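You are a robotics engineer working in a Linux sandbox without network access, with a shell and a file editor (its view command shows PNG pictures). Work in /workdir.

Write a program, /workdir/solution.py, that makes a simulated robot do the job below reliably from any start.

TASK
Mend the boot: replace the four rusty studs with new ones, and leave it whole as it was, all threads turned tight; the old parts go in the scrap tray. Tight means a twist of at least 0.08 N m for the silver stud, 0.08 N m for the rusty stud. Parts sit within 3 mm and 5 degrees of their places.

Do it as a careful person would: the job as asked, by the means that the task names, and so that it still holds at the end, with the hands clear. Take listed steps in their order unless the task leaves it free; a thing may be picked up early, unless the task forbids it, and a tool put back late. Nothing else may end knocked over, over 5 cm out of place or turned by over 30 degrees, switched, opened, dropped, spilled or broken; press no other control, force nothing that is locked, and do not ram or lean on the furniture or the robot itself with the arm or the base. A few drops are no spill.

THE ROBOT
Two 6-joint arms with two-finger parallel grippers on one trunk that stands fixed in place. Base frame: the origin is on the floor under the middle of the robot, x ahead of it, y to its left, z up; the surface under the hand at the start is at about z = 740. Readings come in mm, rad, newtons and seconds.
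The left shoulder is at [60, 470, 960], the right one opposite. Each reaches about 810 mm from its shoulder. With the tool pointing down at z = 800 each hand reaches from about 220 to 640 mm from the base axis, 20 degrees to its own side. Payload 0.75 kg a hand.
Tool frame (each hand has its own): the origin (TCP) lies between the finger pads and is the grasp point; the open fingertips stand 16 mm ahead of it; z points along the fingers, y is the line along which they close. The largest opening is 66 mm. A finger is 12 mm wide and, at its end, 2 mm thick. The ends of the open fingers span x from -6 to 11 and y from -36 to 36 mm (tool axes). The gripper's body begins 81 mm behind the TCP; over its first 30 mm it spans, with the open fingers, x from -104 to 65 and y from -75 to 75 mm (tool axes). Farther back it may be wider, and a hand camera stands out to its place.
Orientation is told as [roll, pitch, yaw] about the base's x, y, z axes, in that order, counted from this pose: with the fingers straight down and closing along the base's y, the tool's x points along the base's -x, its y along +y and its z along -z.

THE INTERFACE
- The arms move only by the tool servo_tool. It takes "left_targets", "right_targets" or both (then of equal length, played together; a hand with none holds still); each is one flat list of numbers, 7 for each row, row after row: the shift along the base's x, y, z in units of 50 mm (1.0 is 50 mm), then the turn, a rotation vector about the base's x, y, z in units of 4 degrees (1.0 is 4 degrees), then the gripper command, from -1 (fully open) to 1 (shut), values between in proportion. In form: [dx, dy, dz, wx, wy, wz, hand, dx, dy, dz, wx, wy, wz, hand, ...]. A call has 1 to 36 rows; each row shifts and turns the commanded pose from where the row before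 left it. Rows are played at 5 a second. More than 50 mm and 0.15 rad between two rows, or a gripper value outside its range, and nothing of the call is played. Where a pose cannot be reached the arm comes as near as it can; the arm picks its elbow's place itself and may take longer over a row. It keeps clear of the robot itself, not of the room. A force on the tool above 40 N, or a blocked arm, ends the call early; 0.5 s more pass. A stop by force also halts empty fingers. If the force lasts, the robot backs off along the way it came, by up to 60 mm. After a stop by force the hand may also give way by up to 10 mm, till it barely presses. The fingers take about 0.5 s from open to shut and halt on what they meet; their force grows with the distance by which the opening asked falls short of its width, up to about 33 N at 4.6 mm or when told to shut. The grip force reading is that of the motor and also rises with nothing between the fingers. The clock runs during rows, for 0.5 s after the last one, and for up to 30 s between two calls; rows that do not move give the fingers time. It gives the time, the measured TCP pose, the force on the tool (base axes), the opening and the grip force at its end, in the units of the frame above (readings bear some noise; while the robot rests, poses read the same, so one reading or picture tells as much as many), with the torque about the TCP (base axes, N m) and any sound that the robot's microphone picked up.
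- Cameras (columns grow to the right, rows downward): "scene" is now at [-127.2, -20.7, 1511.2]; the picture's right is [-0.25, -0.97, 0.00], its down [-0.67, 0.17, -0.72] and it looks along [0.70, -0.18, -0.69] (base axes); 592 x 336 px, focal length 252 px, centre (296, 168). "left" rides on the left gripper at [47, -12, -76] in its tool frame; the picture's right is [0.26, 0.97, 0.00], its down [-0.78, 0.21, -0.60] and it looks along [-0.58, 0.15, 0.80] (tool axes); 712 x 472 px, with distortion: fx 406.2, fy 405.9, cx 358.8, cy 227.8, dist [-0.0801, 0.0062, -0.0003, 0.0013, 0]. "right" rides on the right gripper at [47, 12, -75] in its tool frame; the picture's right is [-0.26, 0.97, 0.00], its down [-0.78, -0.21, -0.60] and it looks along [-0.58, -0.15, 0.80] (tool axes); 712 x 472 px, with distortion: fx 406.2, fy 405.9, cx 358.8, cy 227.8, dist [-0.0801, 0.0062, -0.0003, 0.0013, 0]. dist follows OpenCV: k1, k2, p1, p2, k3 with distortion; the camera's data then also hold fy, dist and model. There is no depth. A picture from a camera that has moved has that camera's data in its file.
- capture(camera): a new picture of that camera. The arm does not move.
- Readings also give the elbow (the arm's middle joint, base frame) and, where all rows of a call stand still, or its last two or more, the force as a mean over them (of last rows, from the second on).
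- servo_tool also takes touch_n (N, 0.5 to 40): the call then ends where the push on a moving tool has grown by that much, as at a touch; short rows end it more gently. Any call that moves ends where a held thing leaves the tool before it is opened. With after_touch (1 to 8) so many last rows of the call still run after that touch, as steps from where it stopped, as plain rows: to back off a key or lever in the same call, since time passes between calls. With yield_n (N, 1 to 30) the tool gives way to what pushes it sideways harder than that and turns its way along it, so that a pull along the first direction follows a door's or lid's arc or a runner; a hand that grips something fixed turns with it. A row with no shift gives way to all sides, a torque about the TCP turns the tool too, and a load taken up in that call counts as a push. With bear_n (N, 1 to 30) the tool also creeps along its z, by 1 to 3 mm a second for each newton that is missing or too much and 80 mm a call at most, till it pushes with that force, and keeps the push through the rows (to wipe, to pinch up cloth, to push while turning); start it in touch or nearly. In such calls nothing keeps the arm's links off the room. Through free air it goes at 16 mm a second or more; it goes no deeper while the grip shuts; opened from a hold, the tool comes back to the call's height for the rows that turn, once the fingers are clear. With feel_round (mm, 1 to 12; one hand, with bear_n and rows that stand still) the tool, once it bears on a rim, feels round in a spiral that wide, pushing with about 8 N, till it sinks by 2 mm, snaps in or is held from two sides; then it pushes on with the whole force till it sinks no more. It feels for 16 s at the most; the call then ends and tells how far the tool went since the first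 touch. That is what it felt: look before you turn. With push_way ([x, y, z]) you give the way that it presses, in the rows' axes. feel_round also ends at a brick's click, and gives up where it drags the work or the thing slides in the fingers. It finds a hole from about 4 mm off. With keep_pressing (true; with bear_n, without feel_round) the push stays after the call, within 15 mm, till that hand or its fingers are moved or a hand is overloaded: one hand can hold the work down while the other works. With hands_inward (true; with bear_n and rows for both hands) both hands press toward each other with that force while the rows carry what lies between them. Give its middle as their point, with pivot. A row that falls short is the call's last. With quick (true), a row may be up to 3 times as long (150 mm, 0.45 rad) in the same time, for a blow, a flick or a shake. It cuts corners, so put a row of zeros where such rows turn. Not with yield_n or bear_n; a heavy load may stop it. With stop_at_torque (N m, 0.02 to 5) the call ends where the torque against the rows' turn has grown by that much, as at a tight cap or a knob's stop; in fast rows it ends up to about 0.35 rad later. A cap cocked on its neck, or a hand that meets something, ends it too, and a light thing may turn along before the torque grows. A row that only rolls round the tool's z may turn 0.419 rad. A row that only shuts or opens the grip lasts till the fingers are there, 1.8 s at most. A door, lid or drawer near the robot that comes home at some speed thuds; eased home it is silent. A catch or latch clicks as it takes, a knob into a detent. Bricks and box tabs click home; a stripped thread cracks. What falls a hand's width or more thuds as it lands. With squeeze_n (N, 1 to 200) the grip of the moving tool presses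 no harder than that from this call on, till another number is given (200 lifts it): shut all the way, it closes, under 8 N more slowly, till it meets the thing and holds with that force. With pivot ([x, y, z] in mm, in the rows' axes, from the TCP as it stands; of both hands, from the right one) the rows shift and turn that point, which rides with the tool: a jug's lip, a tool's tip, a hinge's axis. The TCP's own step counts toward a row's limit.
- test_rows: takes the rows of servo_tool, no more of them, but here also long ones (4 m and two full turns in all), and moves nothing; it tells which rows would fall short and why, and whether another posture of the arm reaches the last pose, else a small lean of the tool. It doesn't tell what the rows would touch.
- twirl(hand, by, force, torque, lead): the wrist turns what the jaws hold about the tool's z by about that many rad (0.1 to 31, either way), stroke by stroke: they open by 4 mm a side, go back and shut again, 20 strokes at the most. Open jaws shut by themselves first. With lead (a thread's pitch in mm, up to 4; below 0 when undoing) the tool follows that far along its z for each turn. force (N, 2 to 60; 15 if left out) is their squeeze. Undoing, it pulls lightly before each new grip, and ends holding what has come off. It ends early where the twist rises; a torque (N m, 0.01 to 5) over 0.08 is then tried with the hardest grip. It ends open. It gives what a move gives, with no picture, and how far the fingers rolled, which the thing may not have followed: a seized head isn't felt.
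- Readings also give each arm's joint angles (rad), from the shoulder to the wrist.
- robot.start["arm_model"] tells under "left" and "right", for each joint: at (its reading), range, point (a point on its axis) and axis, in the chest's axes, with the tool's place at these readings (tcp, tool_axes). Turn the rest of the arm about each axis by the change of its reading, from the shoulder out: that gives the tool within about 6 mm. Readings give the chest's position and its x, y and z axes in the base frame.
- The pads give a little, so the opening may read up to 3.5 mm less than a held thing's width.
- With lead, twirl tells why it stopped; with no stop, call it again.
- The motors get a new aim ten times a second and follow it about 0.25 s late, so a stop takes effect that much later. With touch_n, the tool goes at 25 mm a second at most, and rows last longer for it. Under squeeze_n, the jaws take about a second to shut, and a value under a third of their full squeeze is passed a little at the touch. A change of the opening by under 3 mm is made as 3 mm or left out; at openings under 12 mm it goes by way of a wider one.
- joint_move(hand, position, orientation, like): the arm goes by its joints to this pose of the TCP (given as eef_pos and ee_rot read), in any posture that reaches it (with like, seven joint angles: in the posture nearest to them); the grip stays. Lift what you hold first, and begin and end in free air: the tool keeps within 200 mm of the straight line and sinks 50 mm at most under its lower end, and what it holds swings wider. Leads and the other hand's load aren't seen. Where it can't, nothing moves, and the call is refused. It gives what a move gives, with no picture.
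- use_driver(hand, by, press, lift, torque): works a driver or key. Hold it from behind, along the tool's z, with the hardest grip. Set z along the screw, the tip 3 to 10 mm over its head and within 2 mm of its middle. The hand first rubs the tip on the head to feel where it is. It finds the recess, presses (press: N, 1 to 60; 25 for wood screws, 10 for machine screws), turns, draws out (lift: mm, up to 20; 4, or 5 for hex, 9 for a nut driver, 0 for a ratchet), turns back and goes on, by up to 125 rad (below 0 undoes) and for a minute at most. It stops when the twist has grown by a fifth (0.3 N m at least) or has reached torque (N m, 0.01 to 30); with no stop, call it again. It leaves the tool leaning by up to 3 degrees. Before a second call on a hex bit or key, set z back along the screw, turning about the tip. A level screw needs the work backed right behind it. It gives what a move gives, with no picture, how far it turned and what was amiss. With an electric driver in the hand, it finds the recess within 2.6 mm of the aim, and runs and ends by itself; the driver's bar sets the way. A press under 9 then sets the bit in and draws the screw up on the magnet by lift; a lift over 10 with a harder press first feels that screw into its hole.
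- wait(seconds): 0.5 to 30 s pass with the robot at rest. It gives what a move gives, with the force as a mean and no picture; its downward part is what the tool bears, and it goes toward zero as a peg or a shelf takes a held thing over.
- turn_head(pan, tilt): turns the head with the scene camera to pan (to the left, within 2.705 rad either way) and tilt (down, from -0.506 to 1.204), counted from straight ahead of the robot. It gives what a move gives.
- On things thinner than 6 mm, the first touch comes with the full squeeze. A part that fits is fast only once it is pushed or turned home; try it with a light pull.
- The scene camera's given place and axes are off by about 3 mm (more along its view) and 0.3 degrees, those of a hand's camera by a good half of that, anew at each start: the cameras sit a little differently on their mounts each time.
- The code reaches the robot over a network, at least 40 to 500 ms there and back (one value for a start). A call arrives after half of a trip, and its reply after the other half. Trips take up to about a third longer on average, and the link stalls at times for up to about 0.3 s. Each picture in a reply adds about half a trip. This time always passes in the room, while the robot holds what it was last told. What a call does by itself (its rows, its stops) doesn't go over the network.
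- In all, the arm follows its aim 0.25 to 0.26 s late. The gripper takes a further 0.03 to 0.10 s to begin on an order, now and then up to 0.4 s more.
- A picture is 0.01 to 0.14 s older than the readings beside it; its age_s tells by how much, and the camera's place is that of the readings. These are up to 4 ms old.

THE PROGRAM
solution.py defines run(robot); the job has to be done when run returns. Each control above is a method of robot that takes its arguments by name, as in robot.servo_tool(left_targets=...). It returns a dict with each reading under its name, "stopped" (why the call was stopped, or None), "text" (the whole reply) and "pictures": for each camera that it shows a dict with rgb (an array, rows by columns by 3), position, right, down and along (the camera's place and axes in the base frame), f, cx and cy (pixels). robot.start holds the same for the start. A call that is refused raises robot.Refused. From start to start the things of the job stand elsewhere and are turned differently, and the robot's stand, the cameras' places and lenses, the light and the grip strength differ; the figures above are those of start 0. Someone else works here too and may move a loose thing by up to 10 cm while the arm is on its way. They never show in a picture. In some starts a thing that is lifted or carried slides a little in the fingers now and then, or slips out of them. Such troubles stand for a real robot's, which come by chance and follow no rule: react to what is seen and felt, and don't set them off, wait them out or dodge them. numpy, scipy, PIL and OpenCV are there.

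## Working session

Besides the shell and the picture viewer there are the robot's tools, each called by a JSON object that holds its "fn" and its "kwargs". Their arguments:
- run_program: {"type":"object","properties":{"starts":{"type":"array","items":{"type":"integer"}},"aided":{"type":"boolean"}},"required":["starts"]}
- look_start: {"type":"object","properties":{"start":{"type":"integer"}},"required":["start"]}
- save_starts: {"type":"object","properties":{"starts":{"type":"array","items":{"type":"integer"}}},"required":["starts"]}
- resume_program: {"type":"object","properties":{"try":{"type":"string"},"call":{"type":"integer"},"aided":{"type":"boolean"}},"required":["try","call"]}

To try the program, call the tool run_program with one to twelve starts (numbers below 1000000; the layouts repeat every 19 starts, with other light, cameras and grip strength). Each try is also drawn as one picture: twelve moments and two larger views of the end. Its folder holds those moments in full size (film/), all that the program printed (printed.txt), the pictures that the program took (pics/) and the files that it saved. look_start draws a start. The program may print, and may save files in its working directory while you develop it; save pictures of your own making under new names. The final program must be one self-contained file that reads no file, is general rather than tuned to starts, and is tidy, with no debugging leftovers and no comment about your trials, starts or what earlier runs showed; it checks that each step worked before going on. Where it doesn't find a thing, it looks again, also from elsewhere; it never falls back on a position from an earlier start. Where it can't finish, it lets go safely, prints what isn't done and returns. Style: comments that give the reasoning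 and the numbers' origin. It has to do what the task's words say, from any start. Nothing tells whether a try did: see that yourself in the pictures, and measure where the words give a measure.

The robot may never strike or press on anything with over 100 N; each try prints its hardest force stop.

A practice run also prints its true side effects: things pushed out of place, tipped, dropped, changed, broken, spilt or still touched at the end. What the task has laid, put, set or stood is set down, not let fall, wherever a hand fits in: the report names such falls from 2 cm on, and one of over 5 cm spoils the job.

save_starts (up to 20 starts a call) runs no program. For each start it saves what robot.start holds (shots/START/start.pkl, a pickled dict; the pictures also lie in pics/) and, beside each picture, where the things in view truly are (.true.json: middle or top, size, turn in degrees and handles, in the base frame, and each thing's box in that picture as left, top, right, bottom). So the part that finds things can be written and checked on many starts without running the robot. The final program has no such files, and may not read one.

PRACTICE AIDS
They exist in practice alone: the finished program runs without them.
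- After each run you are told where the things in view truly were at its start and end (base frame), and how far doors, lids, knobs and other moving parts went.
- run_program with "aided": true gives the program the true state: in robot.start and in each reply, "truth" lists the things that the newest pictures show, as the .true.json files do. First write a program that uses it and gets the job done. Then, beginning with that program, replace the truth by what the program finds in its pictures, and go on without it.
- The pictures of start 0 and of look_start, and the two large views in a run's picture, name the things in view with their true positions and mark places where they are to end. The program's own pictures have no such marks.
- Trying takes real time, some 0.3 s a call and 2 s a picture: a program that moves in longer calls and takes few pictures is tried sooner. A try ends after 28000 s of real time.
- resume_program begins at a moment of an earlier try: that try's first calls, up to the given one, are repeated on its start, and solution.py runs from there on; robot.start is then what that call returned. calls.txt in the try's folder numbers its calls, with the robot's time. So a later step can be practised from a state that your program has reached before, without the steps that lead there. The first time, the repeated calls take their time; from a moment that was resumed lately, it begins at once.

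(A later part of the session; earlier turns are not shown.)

```bash
cd /workdir && ls && wc -l p/*.py && cat p/30_arm.py p/35_room.py
```

```text
a1.py
a10.py
a11.py
a2.py
a3.py
a4.py
a5.py
a6.py
a7.py
a8.py
a9.py
b1.py
b2.py
b3.py
b4.py
b5.py
b6.py
b7.py
b8.py
c1.py
c2.py
c3.py
c4.py
cal1.pkl
cal2.pkl
cal8.pkl
crop.py
d1.py
d2.py
ed.py
fl.py
holes.pkl
kin0.py
lg.py
mk.sh
mont.py
o.sh
off.py
p
p_old1
p_old2
pics
plot.py
pt.py
rc2.pkl
rc6.pkl
rc8.pkl
runs
shots
solution.py
src
start0
top.txt
tr.py
v
w.sh
  128 p/10_geometry.py
  205 p/20_vision.py
  212 p/30_arm.py
   73 p/35_room.py
   75 p/40_calib.py
  135 p/45_table.py
   95 p/50_boot.py
  211 p/55_thread.py
  115 p/60_find.py
  120 p/70_hand.py
  274 p/80_job.py
 1643 total
# ---------------------------------------------------------------------------- the arms
# Link lengths as robot.start["arm_model"] gives them; its third joint is a dummy.
UPPER_ARM, FOREARM, HAND = np.array([60.0, 0.0, 300.0]), 300.0, 199.7
KINK = np.arctan2(UPPER_ARM[0], UPPER_ARM[2])


class Arm:
    """One arm, moved in true poses: its readings are corrected by what its camera has shown."""

    def __init__(self, robot, side):
        self.robot, self.side, self.reply = robot, side, robot.start
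        model = robot.start["arm_model"][side]
        self.shoulder = np.round(np.add(model["point"][1], robot.start["chest position"]))
        self.low, self.high = np.delete(model["range"], 2, 0).T
        self.sense = np.array([1, 1, 1, 1, 1, 1] if side == "right" else [-1, 1, 1, -1, 1, -1])
        self.offsets, self.rise = np.zeros(6), 0.0              # true minus read: joints, height
        self.given_mount = inverse(self.read_pose()) @ self.camera_pose(robot.start["pictures"][side])
        self.mount = self.given_mount
        self.trim = np.zeros((2, 6))            # what lead() has lately missed, going back and forth
        self.command, self.in_step = self.joints + self.lead(self.joints, np.zeros(6)), False
        self.opening, self.held = FULL_GAP, None                # held: a loose stud, in the tool's axes

    # ---- kinematics
    def forward(self, joints):
        q = joints * self.sense
        upper = about_z(q[0]) @ about_y(q[1])
        fore = upper @ about_y(q[2])
        hand = fore @ about_z(q[3]) @ about_y(q[4]) @ about_z(q[5])
        return frame(hand, self.shoulder + upper @ UPPER_ARM + fore[:, 2] * FOREARM + hand[:, 2] * HAND)

    def backward(self, pose):
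        """Joint angles for a pose, elbow up and wrist unflipped, whatever their limits."""
        wrist, upper = pose[:3, 3] - pose[:3, 2] * HAND - self.shoulder, norm(UPPER_ARM)
        bend = np.arccos(np.clip((wrist @ wrist - upper ** 2 - FOREARM ** 2) / (2 * upper * FOREARM), -1, 1))
        lean = np.arctan2(norm(wrist[:2]), wrist[2]) - np.arctan2(FOREARM * np.sin(bend), upper + FOREARM * np.cos(bend))
        rest = (about_z(bearing(wrist)) @ about_y(lean + bend)).T @ pose[:3, :3]
        return self.sense * [bearing(wrist), lean - KINK, bend + KINK, bearing(rest[:, 2]),
                             np.arccos(np.clip(rest[2, 2], -1, 1)), np.arctan2(rest[2, 1], -rest[2, 0])]

    def true_pose(self, joints):
        return shifted(self.forward(joints + self.offsets), self.rise * UP)

    def joints_for(self, pose):
        return self.backward(shifted(pose, -self.rise * UP)) - self.offsets

    def room(self, pose, bend=0.55):
        """How far (rad) the pose is from the nearest limit; below 0 it is out of reach.

        With the elbow bent by less than `bend` the readings stray by up to 15 mm, and with a
        nearly straight wrist the two rolls swing about."""
        joints = self.joints_for(pose)
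        return min((joints - self.low).min() - 0.03, (self.high - joints).min() - 0.03,
                   joints[2] - KINK - bend, joints[4] - 0.2)

    # ---- readings
    def reading(self, name):
        return np.asarray(self.reply[f"{self.side}_{name}"], float)

    def read_pose(self):
        return frame(Rotation.from_euler("xyz", self.reading("ee_rot")).as_matrix() @ DOWNWARD, self.reading("eef_pos"))

    @staticmethod
    def camera_pose(picture):
        axes = np.array([picture["right"], picture["down"], picture["along"]]).T
        return frame(turn(turn_vector(axes)), np.asarray(picture["position"], float))

    @property
    def joints(self):
        return self.backward(self.read_pose())

    @property
    def pose(self):
        return self.true_pose(self.joints)

    @property
    def gap(self):
        return float(self.reading("finger_gap"))

    @property
    def push(self):
        """The upward force on the tool, good to 1 N: the shoulder's friction hardly shows in its torque."""
        lever = (self.reading("eef_pos") - self.shoulder) / 1000
        torque = np.cross(lever, self.reading("wrist_force")) + self.reading("wrist_torque")
        return torque @ np.cross(lever, UP) / (lever[:2] @ lever[:2])

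    def look(self):
        picture = self.robot.capture(camera=self.side)["pictures"][self.side]
        return View(self, picture, self.backward(self.camera_pose(picture) @ inverse(self.given_mount)), self.gap)

    # ---- moving
    def lead(self, q, heading):
        """How far the command must lie beyond the angles q to bring the soft joints there.

        Sag and friction (mrad) were fitted to free moves; both grow with the weight on a joint."""
        fore = np.sin(q[1] + q[2])
        hand = fore * np.cos(q[4]) + np.cos(q[1] + q[2]) * np.sin(q[4]) * np.cos(q[3])
        shoulder, elbow = 0.5 * np.sin(q[1] + KINK) + 0.4 * fore + 0.1 * hand, 0.75 * fore + 0.25 * hand
        sag = np.array([0, 28 * shoulder, 11 * elbow, -15 * fore * np.sin(q[3]) * np.sin(q[4]), 9 * hand, 0])
        friction = np.array([2.5, 21 * abs(shoulder), 7 * elbow, 2.5, 4, 2.5])
        trim = np.where(heading > 0, self.trim[1], self.trim[0])
        return (friction * heading - sag) / 1000 + trim * abs(heading)

    def get_in_step(self):
        """Rows are steps from the commanded pose, which is only roughly known at first and after a
        stop; an error in it makes the hand wobble as it rolls. joint_move sets it outright."""
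        if not self.in_step:
            command = np.clip(self.command, self.low + 0.15, self.high - [0.15, 0.02, 0.15, 0.15, 0.15, 0.15])
            pose = self.forward(command)
            with contextlib.suppress(self.robot.Refused):
                self.reply = self.robot.joint_move(
                    hand=self.side, position=pose[:3, 3].tolist(), like=np.insert(command, 2, 0).tolist(),
                    orientation=Rotation.from_matrix(pose[:3, :3] @ DOWNWARD).as_euler("xyz").tolist())
                self.in_step = not self.reply["stopped"]
                self.command = command if self.in_step else self.joints

    def send(self, commands, **options):
        """Play commanded joint angles as rows of servo_tool; says whether stop_at_torque ended them."""
        rows, last, grip = [], self.forward(self.command), 1 - 2 * self.opening / FULL_GAP
        for command in commands:
            pose = self.forward(command)
            step, spin = (pose - last)[:3, 3], turn_vector(pose @ inverse(last))
            parts = int(max(norm(step) / 48, norm(spin) / 0.145) / (3 if options.get("quick") else 1)) + 1
            rows += [[*step / parts / 50, *np.degrees(spin) / parts / 4, grip]] * parts
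            last = pose
        self.command = commands[-1]
        for first in range(0, len(rows), 36):
            targets = {f"{self.side}_targets": np.ravel(rows[first:first + 36]).tolist()}
            self.reply = self.robot.servo_tool(**targets, **options)
            stopped = self.reply["stopped"]
            if stopped:
                self.command, self.in_step = self.joints, False
            elif "out of reach" in self.reply["text"]:
                stopped = "the arm fell short"
                self.command, self.in_step = self.joints + self.lead(self.joints, np.zeros(6)), False
            if self.held and (self.gap < 10 or "left the tool" in (stopped or "")):
                kind, self.held = self.held.kind, None
                raise Dropped(kind, self.pose[:3, 3])
            if stopped:
                if "stop_at_torque" in options and "torque" in stopped:
                    return True
                raise Mishap(stopped)
        return False

    def follow(self, path, rest=1, learn=0.35, **options):
        """Go through these joint angles, leading each command across its joint's friction band.

        `learn` is the share of the final miss that goes into the trim; 0 for moves in contact."""
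        last, command, heading, commands = self.joints, self.command, np.zeros(6), []
        for joints in path:
            # Turning a joint back for less than the 1.5 mrad by which every move scatters only adds noise.
            moves = (abs(joints - last) > 0.0015) | ((joints - last) * heading > 0)
            heading, last = np.where(moves, np.sign(joints - last), heading), np.where(moves, joints, last)
            command = np.where(heading != 0, last + self.lead(last, heading), command)
            commands.append(command)
        stopped = self.send(commands + commands[-1:] * rest, **options)
        note_lag(self, last, heading, learn and not stopped, path)
        if not stopped:
            miss = learn * np.clip(last - self.joints, -0.015, 0.015)
            self.trim = np.clip(self.trim + miss * [heading < 0, heading > 0], -0.04, 0.04)
        return stopped

    def move(self, goal, speed=12.0, **options):
        """Go straight to the goal at `speed` mm a row at the most."""
        start = self.pose
        rows = max(norm((goal - start)[:3, 3]) / speed, norm(turn_vector(goal @ inverse(start))) / 0.1)
        return self.follow([self.joints_for(blend(start, goal, share)) for share in eased(rows)], **options)

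    def swing(self, start, goal):
        """Joint angles from one pose to another, evenly in the joints and so never out of reach."""
        a, b = self.joints_for(start), self.joints_for(goal)
        return [a + (b - a) * share for share in eased(max(abs(b - a) / [0.08, 0.08, 0.11, 0.18, 0.18, 0.3]))]

    def settle(self, goal, within=1.0, tries=4):
        """Correct until the fingertips are at the goal; gives what is left of the miss."""
        for attempt in range(tries + 1):
            miss = norm(carry(self.pose, FINGERTIP * UP) - carry(goal, FINGERTIP * UP))
            if miss < within or attempt == tries:
                return miss
            self.follow([self.joints_for(goal)], learn=0.5)

    def feel(self, way, force, step=2.0):
        """Go up (way > 0) or down by the shoulder alone; says whether that force was met on the way."""
        start, tip = self.joints, carry(self.pose, FINGERTIP * UP)
        heading, lever = np.array([0, -np.sign(way), 0, 0, 0, 0]), norm((tip - self.shoulder)[:2])
        for far in np.arange(1, 3 + (abs(way) + 2 * force) // step) * step:    # the arm gives up to 2 mm a newton
            goal = start + heading * far / lever
            self.send([np.where(heading, goal + self.lead(goal, heading), self.command)] * 2)
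            gone = carry(self.pose, FINGERTIP * UP) - tip
            note("  feel", far, gone, self.push, self.gap)
            if self.push * heading[1] > force:
                return True
            if gone[2] / way > 1:
                break
        return False

    def ease_off(self):
        """Take the strain out of all joints: command the middle of their friction bands."""
        self.send([self.joints + self.lead(self.joints, np.zeros(6))])

    def grip(self, opening, **options):
        """Move the fingers alone; a row that does only that lasts till they are there."""
        self.opening = opening
        self.send([self.command], **options)
        return self.gap


def eased(rows):
    """Shares of a way that is `rows` long at full speed, with a gentle start and end."""
    steps = np.r_[0.25, 0.6, np.ones(int(max(rows - 0.7, 0))), 0.6, 0.25] if rows > 0.5 else np.ones(2)
    return np.cumsum(steps) / steps.sum()


# ---------------------------------------------------------------------------- keeping clear
def box(centre, yaw, half_length, half_width, top):
    """An obstacle that stands on the table."""
    return [centre[0], centre[1], yaw, half_length, half_width, top]


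def lattice(x, y, z, step=18):
    return np.array(list(itertools.product(*(np.linspace(a, b, int((b - a) / step) + 2) for a, b in (x, y, z)))))


# Crossbar, hand camera, the bracket opposite it, and the wrist; from the task and from pictures.
BODY = np.vstack([lattice((-25, 33), (-75, 75), (-110, -81), 30), lattice((30, 65), (-30, 30), (-100, -72), 30),
                  lattice((-104, -55), (-23, 23), (-130, -85), 30), lattice((-35, 35), (-35, 35), (-230, -130), 50)])


def finger_points(gap):
    corners = np.array([finger_corners(back, side, gap) for side in (-1, 1) for back in (0, 5, 11, 18, 28, 40, 52, 66)])
    return np.vstack([corners.reshape(-1, 3), corners[:, :2].mean(1), corners[:, 2:].mean(1)])


def distances(points, boxes):
    """Each point's distance from the table or the nearest box; below 0 inside."""
    least = points[..., 2] - TABLE
    for x, y, yaw, half_length, half_width, top in boxes:
        own = (points - [x, y, top]) @ about_z(yaw)
        outside = np.array([abs(own[..., 0]) - half_length, abs(own[..., 1]) - half_width, own[..., 2]])
        least = np.minimum(least, norm(np.maximum(outside, 0), axis=0) + np.minimum(outside.max(0), 0))
    return least


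def clearance(points, boxes):
    return distances(points, boxes).min(-1)


def travel(arm, goal, boxes, margin=25.0, rest=2):
    """Swing to the goal by the lowest way that keeps the margin, or what the two ends leave of it."""
    arm.get_in_step()
    start, hand = arm.pose, np.vstack([finger_points(max(arm.gap, arm.opening)), BODY])
    need = min(margin, *(clearance(carry(end, hand), boxes) - 2 for end in (start, goal)))
    for height in min(start[2, 3], goal[2, 3]) + np.arange(0, 300, 25):
        ends = [shifted(end, max(height - end[2, 3], 0) * UP) for end in (start, goal)]
        stops = [start] + ends + [goal]
        path = [q for a, b in zip(stops, stops[1:]) if not np.allclose(a, b) for q in arm.swing(a, b)]
        if all(clearance(carry(arm.true_pose(q), hand), boxes) >= need for q in path):
            return arm.follow(path or [arm.joints], rest=rest, quick=True)
    raise Mishap("no free way for the arm")


def viewpoint(arm, target, distance, tilt=0.0, roll=0.0, side=0.0):
    """The tool pose whose camera looks at the target, tilted further where the reach needs it."""
    ray = unit([0, -0.4, 1]) if arm.held else UP       # shut fingers leave only the picture's top free
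    for more in np.arange(0, 1.0, 0.1):
        outward = bearing(target - arm.shoulder)
        axes = turn(direction(np.pi / 2, outward) * side) @ attitude(outward, tilt + more, roll)
        pose = frame(axes, target, carry(arm.mount, distance * ray))
        if arm.room(pose, bend=0.7) > 0:
            return pose
    return None


def look_at(arm, target, boxes, distance, *angles):
    """A picture of the target, from farther off where the hand needs room; None if out of reach."""
    hand = np.vstack([finger_points(FULL_GAP), BODY])
    for more in range(0, 200, 20):
        pose = viewpoint(arm, target, distance + more, *angles)
        if pose is not None and clearance(carry(pose, hand), boxes) > 0.15 * distance:
            travel(arm, pose, boxes)
            if not arm.held and arm.opening < FULL_GAP:
                arm.grip(FULL_GAP)
            return arm.look()
    return None
```

```bash
cd /workdir && cat p/70_hand.py p/80_job.py
```

```text
# ---------------------------------------------------------------------------- picking up and setting down
GRIP = np.array([3.35, 0.0, 12.5])     # where a stud is pinched: mid-pad, 3.5 mm short of the fingers' end
ASKEW = 0.1                            # how far a stud may lie off the wanted angle in the fingers


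def hand_attitudes(azimuth, pitch_step):
    """Tool axes all round, with their cost: pitched as far as the table allows, and leaning sideways."""
    return [(about_z(azimuth + yaw) @ turn([lean, 0, 0]) @ attitude(0, pitch), abs(lean) + 0.15 * pitch ** 2)
            for yaw in np.arange(48) * TURN / 48 for lean in (0, -0.2, 0.2, -0.4, 0.4)
            for pitch in np.arange(-0.66, 0.92, pitch_step)]


def cheapest(arm, options, boxes):
    """Of (cost, pose, opening) the best that the arm reaches, counting tight room as a cost too."""
    best = (np.inf, None, None)
    for cost, pose, opening in sorted(options, key=lambda option: option[0]):
        if cost >= best[0]:
            break
        if arm.room(pose, bend=0.35) > 0 and arm.room(shifted(pose, 25 * UP), bend=0.3) > -0.1:
            joints, fingers = arm.joints_for(pose), carry(pose, finger_points(opening))
            near = min(clearance(fingers, boxes), clearance(fingers + 12 * way_out(pose), boxes))
            cost += (np.interp(near, [-2, 0, 1.5, 3, 6], [9, 3, 0.8, 0.15, 0])
                     + np.interp(clearance(carry(pose, BODY), boxes), [3, 10, 20], [9, 0.6, 0])
                     + 4 * max(0.6 + KINK - joints[2], 0) + max(abs(joints[5]) - 2.6, 0))
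            best = min(best, (cost, pose, opening), key=lambda option: option[0])
    return best if best[0] < 9 else None


def way_out(pose):
    """The steepest way up that keeps a stud midway between the fingers."""
    return unit(UP - pose[2, 1] * pose[:3, 1])


def plan_pick(arm, stud, boxes, cost_of):
    """cost_of rates the stud's axis in the tool. Flat pads hold a stud any way round, so a grip
    that is not across the barrel will do to fetch one from a corner or from the edge of the reach."""
    surface, options = stud.surface() - stud.centre, []
    for axes, cost in hand_attitudes(bearing(stud.axis), 0.06):
        own = surface @ axes
        weights = np.exp(np.outer([1, -1], own[:, 1]) / 0.7)          # the pads give by about that much
        touches = weights @ own / weights.sum(1, keepdims=True)
        middle = np.r_[touches[:, :2].mean(0), max(touches[:, 2].mean(), touches[:, 2].max() - 1)]
        cost += cost_of(stud.axis @ axes) + 0.1 * norm(np.ptp(touches, axis=0)[::2])
        for shallower in (0, 1.5):
            pose = frame(axes, stud.centre, GRIP + shallower * UP - middle)
            options.append((cost + 0.5 * shallower, pose, np.ptp(own[:, 1]) + 9))
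    return cheapest(arm, options, boxes)


def pick(arm, stud, plan, boxes):
    cost, goal, arm.opening = plan
    note("pick", arm.side, stud.kind, stud.centre, np.degrees(angle_between(stud.axis, UP)), stud.score, "cost", cost, "axis", stud.axis @ goal[:3, :3], "up", goal[2, :3], nearest_truth(stud.centre))
    travel(arm, shifted(goal, 22 * way_out(goal)), boxes + [stud.box()])
    for _ in range(3):                         # a last look takes out what the readings are off by here
        view = arm.look()
        seen, score = spot(view, LOOSE[stud.kind], stud.centre, 12.0, stud.axis)
        step = view.on_level(view.pixels(seen), stud.centre[2])[0] - stud.centre
        note("  aim", step, score, in_sight(view, stud.centre, boxes))
        if score < 0.35:
            if in_sight(view, stud.centre, boxes):
                raise Mishap("a stud is no longer where it was seen")
            break
        ray = unit(stud.centre - view.camera[:3, 3])
        step -= (ray[2] > -0.7) * ray * (ray @ step)                  # a flat look tells nothing along its line
        stud.centre, goal = stud.centre + step, shifted(goal, step)
        if norm(step) < 3:
            break
        arm.move(shifted(goal, 22 * way_out(goal)), 6, rest=2)
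    arm.move(shifted(goal, 8 * way_out(goal)), 6)
    arm.move(goal, 3)
    miss = arm.settle(goal, 1.2, 3)
    held = stud.carried(inverse(arm.pose))
    gap = arm.grip(0)
    note("  grip", miss, gap, held.centre, arm.push)
    if gap < 12:
        raise Mishap("the fingers missed a stud")
    arm.held = held
    arm.move(shifted(arm.pose, 25 * way_out(goal)), 6, rest=2)
    check_grip(arm.look())


def check_grip(view):
    """Measure the held stud's pose in the tool; says whether it is seen to be held across its barrel."""
    held, loose = view.arm.held, 1.0
    if abs(held.axis[1]) < 0.35 and view.gap < 17.6:                  # the pads have squared it up
        held, loose = Stud(held.kind, held.centre * [1, 0, 1], held.axis * [1, 0, 1]), 0.1
    patches, slack, play = [Patch(view, held.centre, in_hand=True)], np.array([1.5, 0.3, 1.5]), np.array([0.1, 0.1 * loose])
    guesses = [Stud(held.kind, held.centre, about_y(pitch) @ held.axis) for pitch in (0, -0.3, 0.3)]
    fits = [fit_stud(patches, fit_stud(patches, guess, slack, play, True), slack / 3, play / 3) for guess in guesses]
    best = max(fits, key=lambda fit: fit.score)
    ray = unit(best.centre - view.arm.mount[:3, 3])
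    best.centre -= 0.75 * ray * (ray @ (best.centre - held.centre))    # one picture tells the distance only roughly
    note("  in hand", held.centre, held.axis, "->", best.centre, best.axis, best.score, view.gap, "tilt", np.degrees(angle_between(view.tool[:3, :3] @ best.axis, UP)), nearest_truth(carry(view.tool, GRIP)))
    view.arm.held = best if best.score > 0.4 else Stud(held.kind, held.centre, held.axis)
    return best.score > 0.4 and abs(best.axis[1]) < 0.15


def plan_put(arm, places, boxes, cost_of):
    """cost_of rates the stud's axis as it will lie; places are (cost, point on the support)."""
    surface, options = arm.held.surface() - arm.held.centre, []
    for axes, cost in hand_attitudes(0, 0.03 if len(places) == 1 else 0.12):
        cost, height = cost + cost_of(axes @ arm.held.axis), -(surface @ axes[2]).min()
        options += [(cost + more, frame(axes, place + height * UP, arm.held.centre), arm.gap + 10) for more, place in places]
    return cheapest(arm, options, boxes)


def put(arm, plan):
    """From above the planned pose: sink until the stud touches, then let go and rise."""
    cost, goal, opening = plan
    arm.move(shifted(goal, 6 * way_out(goal)), 6)
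    arm.feel(-14, 3.5)
    stud = arm.held.carried(arm.pose)
    note("put", arm.side, "cost", cost, stud.centre, np.degrees(angle_between(stud.axis, UP)), np.degrees(bearing(stud.axis)), (arm.pose - goal)[:3, 3], "up", goal[2, :3])
    arm.ease_off()
    arm.held = None
    arm.grip(opening)
    arm.move(shifted(arm.pose, 30 * way_out(goal)), 6, rest=0, learn=0)
    return stud


# ---------------------------------------------------------------------------- the job
# A new stud has to come into the right hand tip first. A grip can tip it by up to 80 degrees, so
# it is set down and taken again until it leans at 39 degrees. These are the grips still needed
# (more near the limits), by the angle between its axis and the fingers and by its tilt when let go.
GRIPS_HELD = np.radians([0, 48, 58, 98, 108, 145, 180]), [1, 1.1, 2, 2.1, 3, 3.1, 4]
GRIPS_LAID = (np.radians([0, 20, 37, 41, 50, 66, 84, 92, 104, 116, 126, 150, 174, 180]),
              [1.6, 1, 0, 0, 1, 1.4, 1, 1, 2.4, 2, 2, 3.4, 3, 3])
CLOSE, WIDE = (150, 45), (280, 160)            # distance of the camera, and radius searched


class Job:
    """The boot is in the right arm's reach only, the new studs in the left's; they change hands on the table."""

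    def __init__(self, robot):
        self.left, self.right = self.arms = Arm(robot, "left"), Arm(robot, "right")
        self.boot, self.tray, self.block = None, Tray(), Block()
        self.clues = {"new": [], "rusty": []}  # where loose studs were last seen, laid or lost
        self.misfit = False                    # the stud in the right hand would not go in as it is held
        self.by_left = False                   # the tray is beyond the right arm's reach
        self.ready = self.inspected = False

    def boxes(self):
        if self.boot is None:
            return ANYTHING
        return TRUNK + self.boot.boxes() + self.tray.boxes() + self.block.boxes()

    def seats(self, kind):
        return [seat for seat in self.boot.seats if seat.kind == kind and not seat.tight]

    @property
    def astray(self):
        """How many rusty studs are neither on the boot nor in the tray."""
        return 4 - len(self.seats("rusty")) - len(self.tray.contents)

    def park(self, arm):
        rest = frame(attitude(0, 0), arm.shoulder + [290, 0, 60])
        if norm((arm.pose - rest)[:3, 3]) > 40:
            travel(arm, rest, self.boxes(), rest=0)

    def use(self, arm):
        self.park(self.left if arm is self.right else self.right)
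        return arm

    def find_tray(self, arm):
        self.tray.find(arm, [(x, y) for x in (540, 400, 660) for y in (0, -150, 150)], self.boxes())

    def set_up(self):
        self.boot = self.boot or Boot(self.use(self.right))
        boxes = self.boxes() + [box((550, 200), 0, 330, 400, Tray.RIM)]
        view = self.block.find(self.use(self.left), [(x, y) for x in (550, 400) for y in (180, 380, 0)], boxes)
        if len(plate_holes(view)) < 2:
            raise Trouble("the holes of the stud block were not found")
        views = calibrate(view, plate_holes, PLATE, boxes)[1]
        self.block.label[:] = 0
        self.block.update(views)
        if self.tray.update(views) < 0.8:
            self.find_tray(self.left)
        self.ready = True

    # ---- looking for loose studs
    def survey(self, arm, kind, place, distance, radius, rolls=(1.25, 0, -1.25)):
        rolls = sorted(rolls, key=lambda roll: -roll * arm.joints[5] * arm.sense[5])
        views = [view for roll in rolls if (view := look_at(arm, place + 10 * UP, self.boxes(), distance, -0.2, roll))]
        self.tray.update(views)
        if arm is self.left:
            self.block.update(views)
        found = find_studs(views, kind, place, radius, self.boxes())
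        note("survey", arm.side, kind, place.round(), distance, [v.n for v in views], *[(s.centre.round().tolist(), round(np.degrees(angle_between(s.axis, UP))), round(float(s.score), 2)) for s in found])
        return found

    def nearer_arm(self, place):
        return self.left if place[1] > 60 or (place[1] > -40 and place[0] > 440) else self.right

    def locate(self, kind):
        """Look closely at each clue, then round it, then all over the table. Gives an arm and the
        studs that it sees there, the best first."""
        clues = self.clues[kind]
        last = clues[0] if clues else self.block.pose[:3, 3]
        sweep = sorted(lattice((300, 680), (-480, 480), (TABLE, TABLE), 195)[::2], key=lambda place: norm(place - last))
        sweep.insert(0, np.r_[last[:2], TABLE])
        for attempt in range(40):
            rolls = np.array([1.25, 0, -1.25]) + (0, 0.6, -0.6)[attempt % 3]
            if clues:
                place = clues.pop(0)
                arm = self.use(self.nearer_arm(place) if kind == "new" or not self.by_left else self.left)
                found = [stud for stud in self.survey(arm, kind, place, *CLOSE, rolls) if kind == "new" or not self.tray.holds(stud)]
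                if found and found[0].score > 0.53:
                    return arm, found
            elif sweep:
                place = sweep.pop(0)
                found = self.survey(self.use(self.nearer_arm(place)), kind, place, *WIDE, rolls)
                clues += [np.r_[stud.centre[:2], TABLE] for stud in found
                          if stud.score > 0.5 and (kind == "new" or not self.tray.holds(stud))]
        raise Trouble(f"a {kind} stud was not found")

    # ---- the steps
    def fetch(self, kind):
        arm, (stud, *others) = self.locate(kind)
        clues, place = self.clues[kind], np.r_[stud.centre[:2], SOLE if stud.centre[2] > SOLE else TABLE]
        clues[:] = [clue for clue in clues if all(norm((clue - seen.centre)[:2]) > 15 for seen in [stud] + others)]
        clues += [np.r_[other.centre[:2], TABLE] for other in others if other.score > 0.53] + [place]
        wanted = self.seats("empty")[0].plan() if kind == "new" else None

        def cost_of(axis):
            if kind == "rusty":
                return min(5 * abs(axis[1]), 1)
            if arm is self.right and angle_between(axis, wanted) < 0.7 * ASKEW:
                return 4 * angle_between(axis, wanted) - 1
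            return min(np.interp(angle_between(axis, -UP), *GRIPS_HELD) + 40 * axis[1] ** 2, 4.2)
        boxes = self.boxes() + [other.box() for other in others if other.score > 0.53]
        plan = plan_pick(arm, stud, boxes, cost_of)
        if plan is None:
            raise Mishap("a stud lies where the fingers cannot get at it")
        self.misfit = False
        pick(arm, stud, plan, boxes)
        clues.pop()

    def hover(self, arm, plan, boxes):
        """Bring the held stud over its place, and make sure that the tray has not been moved meanwhile."""
        goal = plan[1]
        travel(arm, shifted(goal, 40 * way_out(goal)), boxes)
        if not self.tray.agrees(arm.look()):
            before = self.tray.place
            self.find_tray(arm)
            if norm((self.tray.place - before) * [1, 1, 60]) > 8:
                raise Mishap("the tray has been moved")
            travel(arm, shifted(goal, 40 * way_out(goal)), boxes)

    def lay_down(self, arm):
        """Set the held stud on the freest spot that both arms reach, its tip up and toward the robot."""
        kind = arm.held.kind
        boxes = self.boxes() + [box(clue, 0, 25, 25, TABLE + 30) for clues in self.clues.values() for clue in clues]

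        def room(place):
            reach = max(norm((place - each.shoulder)[:2]) for each in self.arms)
            around = clearance(place[None] + 200 * UP, [each[:5] + [TABLE + 200] for each in boxes])
            return min(around, 85) - max(reach - 540, 0) - 0.02 * abs(place[0] - 325)
        place = max(lattice((280, 380), (-50, 50), (TABLE, TABLE), 11), key=room)

        def cost_of(axis):
            grips = np.interp(angle_between(axis, UP), *GRIPS_LAID)
            return (grips + 0.25 * abs(wrap(bearing(axis) - np.pi))) * (1 if kind == "new" else 0.5)
        plan = plan_put(arm, [(0, place)], boxes, cost_of)
        if plan is None:
            raise Trouble("there is no room to set a stud down")
        self.hover(arm, plan, boxes)
        put(arm, plan)
        self.clues[kind].insert(0, place)

    def scrap(self, arm):
        """Set the held rusty stud down in the tray, or pass it to the other arm if that is too far."""
        tray = self.tray
        if tray.seen_by is not arm:
            self.find_tray(arm)
        boxes = self.boxes() + [stud.carried(tray.pose).box() for stud in tray.contents]
        places = [(0.02 * abs(own[:2]).max() + sum(0.3 * max(27 - norm((own - stud.centre)[:2]), 0) for stud in tray.contents),
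                   carry(tray.pose, own)) for own in lattice((-36, 36), (-36, 36), (tray.FLOOR - tray.RIM,) * 2, 15)[::2]]
        plan = plan_put(arm, places, boxes, lambda axis: 0.5 * abs(angle_between(axis, UP) - RESTS[1:]).min())
        self.by_left = arm is self.right and (plan is None or plan[0] > 5)
        if plan is None or self.by_left:
            return self.lay_down(arm)
        self.hover(arm, plan, boxes)
        put(arm, plan)
        self.count_scrap(arm)

    def count_scrap(self, arm):
        removed = 4 - len(self.seats("rusty"))
        for rolls in ((1.25, 0, -1.25), (2.0, 0.7, -0.7, -2.0)):
            found = self.survey(arm, "rusty", np.r_[self.tray.place[:2], TABLE], 190, 85, rolls)
            self.tray.contents = [stud.carried(inverse(self.tray.pose)) for stud in found if self.tray.holds(stud)][:removed]
            if not self.astray:
                return

    def step(self):
        """Do what the state of things calls for next; says whether there was anything to do."""
        arm = self.left if self.left.held else self.right
        if not self.ready:
            self.set_up()
        elif arm.held and arm.held.kind == "rusty":
            self.scrap(arm)
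        elif arm.held:
            seat = self.seats("empty")[0]
            if arm is self.left or self.misfit or not arm.held.score or angle_between(arm.held.axis, seat.plan()) > 1.5 * ASKEW:
                self.lay_down(arm)
                if self.misfit:
                    self.boot.locate()
            else:
                self.misfit = True
                seat.start(self.boxes())
                seat.screw_home(self.boxes())
        elif self.seats("new"):
            self.boot.locate()
            self.seats("new")[0].screw_home(self.boxes())
        elif self.astray:
            self.fetch("rusty")
        elif self.seats("empty"):
            self.fetch("new")
        elif self.seats("rusty"):
            self.find_tray(self.use(self.right))
            self.boot.locate()
            max(self.seats("rusty"), key=lambda seat: norm(seat.home - arm.shoulder)).unscrew(self.boxes())
        elif not self.inspected:
            self.inspect()
        else:
            return False
        return True

    def inspect(self):
        """A last look at tray and boot; a stud that does not show as seated is tried once more."""
        self.count_scrap(self.use(self.nearer_arm(self.tray.place)))
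        self.use(self.right)
        for seat, score in zip(self.boot.seats, self.boot.locate()):
            seat.tight = score > 0.5
        self.inspected = True

    def free(self, arm):
        """Let go of anything but a loose stud, and rise clear."""
        if not arm.held and arm.opening < CLEAR_GAP - 5:
            arm.ease_off()
            arm.grip(CLEAR_GAP)
        if clearance(carry(arm.pose, finger_points(arm.gap)), self.boxes()) < 25:
            arm.move(shifted(arm.pose, 35 * UP), 8)

    def recover(self, mishap):
        """Free the hands, and note where to look for what has fallen."""
        for arm in self.arms:
            self.free(arm)
        if isinstance(mishap, Dropped):
            under = [np.r_[mishap.place[:2], level] for level in (SOLE, TABLE)]
            self.clues[mishap.kind][:0] = [place for place in under if distances(place, self.boxes()) < 20]
            if mishap.kind == "rusty":
                self.count_scrap(self.use(self.nearer_arm(self.tray.place)))

    def work(self):
        mishap = None
        for _ in range(150):                   # the job takes about 40 steps
            try:
                if mishap:
                    self.recover(mishap)
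                mishap = None
                if not self.step():
                    return
            except Mishap as error:
                print(f"Looking again: {error}.")
                note("MISHAP", error)
                mishap = error
        raise Trouble("too much went wrong")

    def withdraw(self):
        """Set down what is still held, and take both hands away."""
        for arm in sorted(self.arms, key=lambda arm: arm.pose[2, 3]):
            with contextlib.suppress(Trouble, Mishap):
                self.free(arm)
                if arm.held:
                    self.lay_down(arm)
            with contextlib.suppress(Mishap):
                self.park(arm)

    def report(self):
        if self.boot is None:
            return "No stud has been replaced."
        rusty, empty, loose = (len(self.seats(kind)) for kind in ("rusty", "empty", "new"))
        return (f"New studs tight: {4 - rusty - empty - loose}, not tight: {loose}; empty seats: {empty}; "
                f"rusty studs in the tray: {len(self.tray.contents)}, on the boot: {rusty}, elsewhere: {self.astray}.")


def run(robot):
    job = Job(robot)
    try:
        job.work()
    except (Trouble, robot.Refused) as trouble:
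        print(f"Not finished: {trouble}.")
    job.withdraw()
    print(job.report())
```

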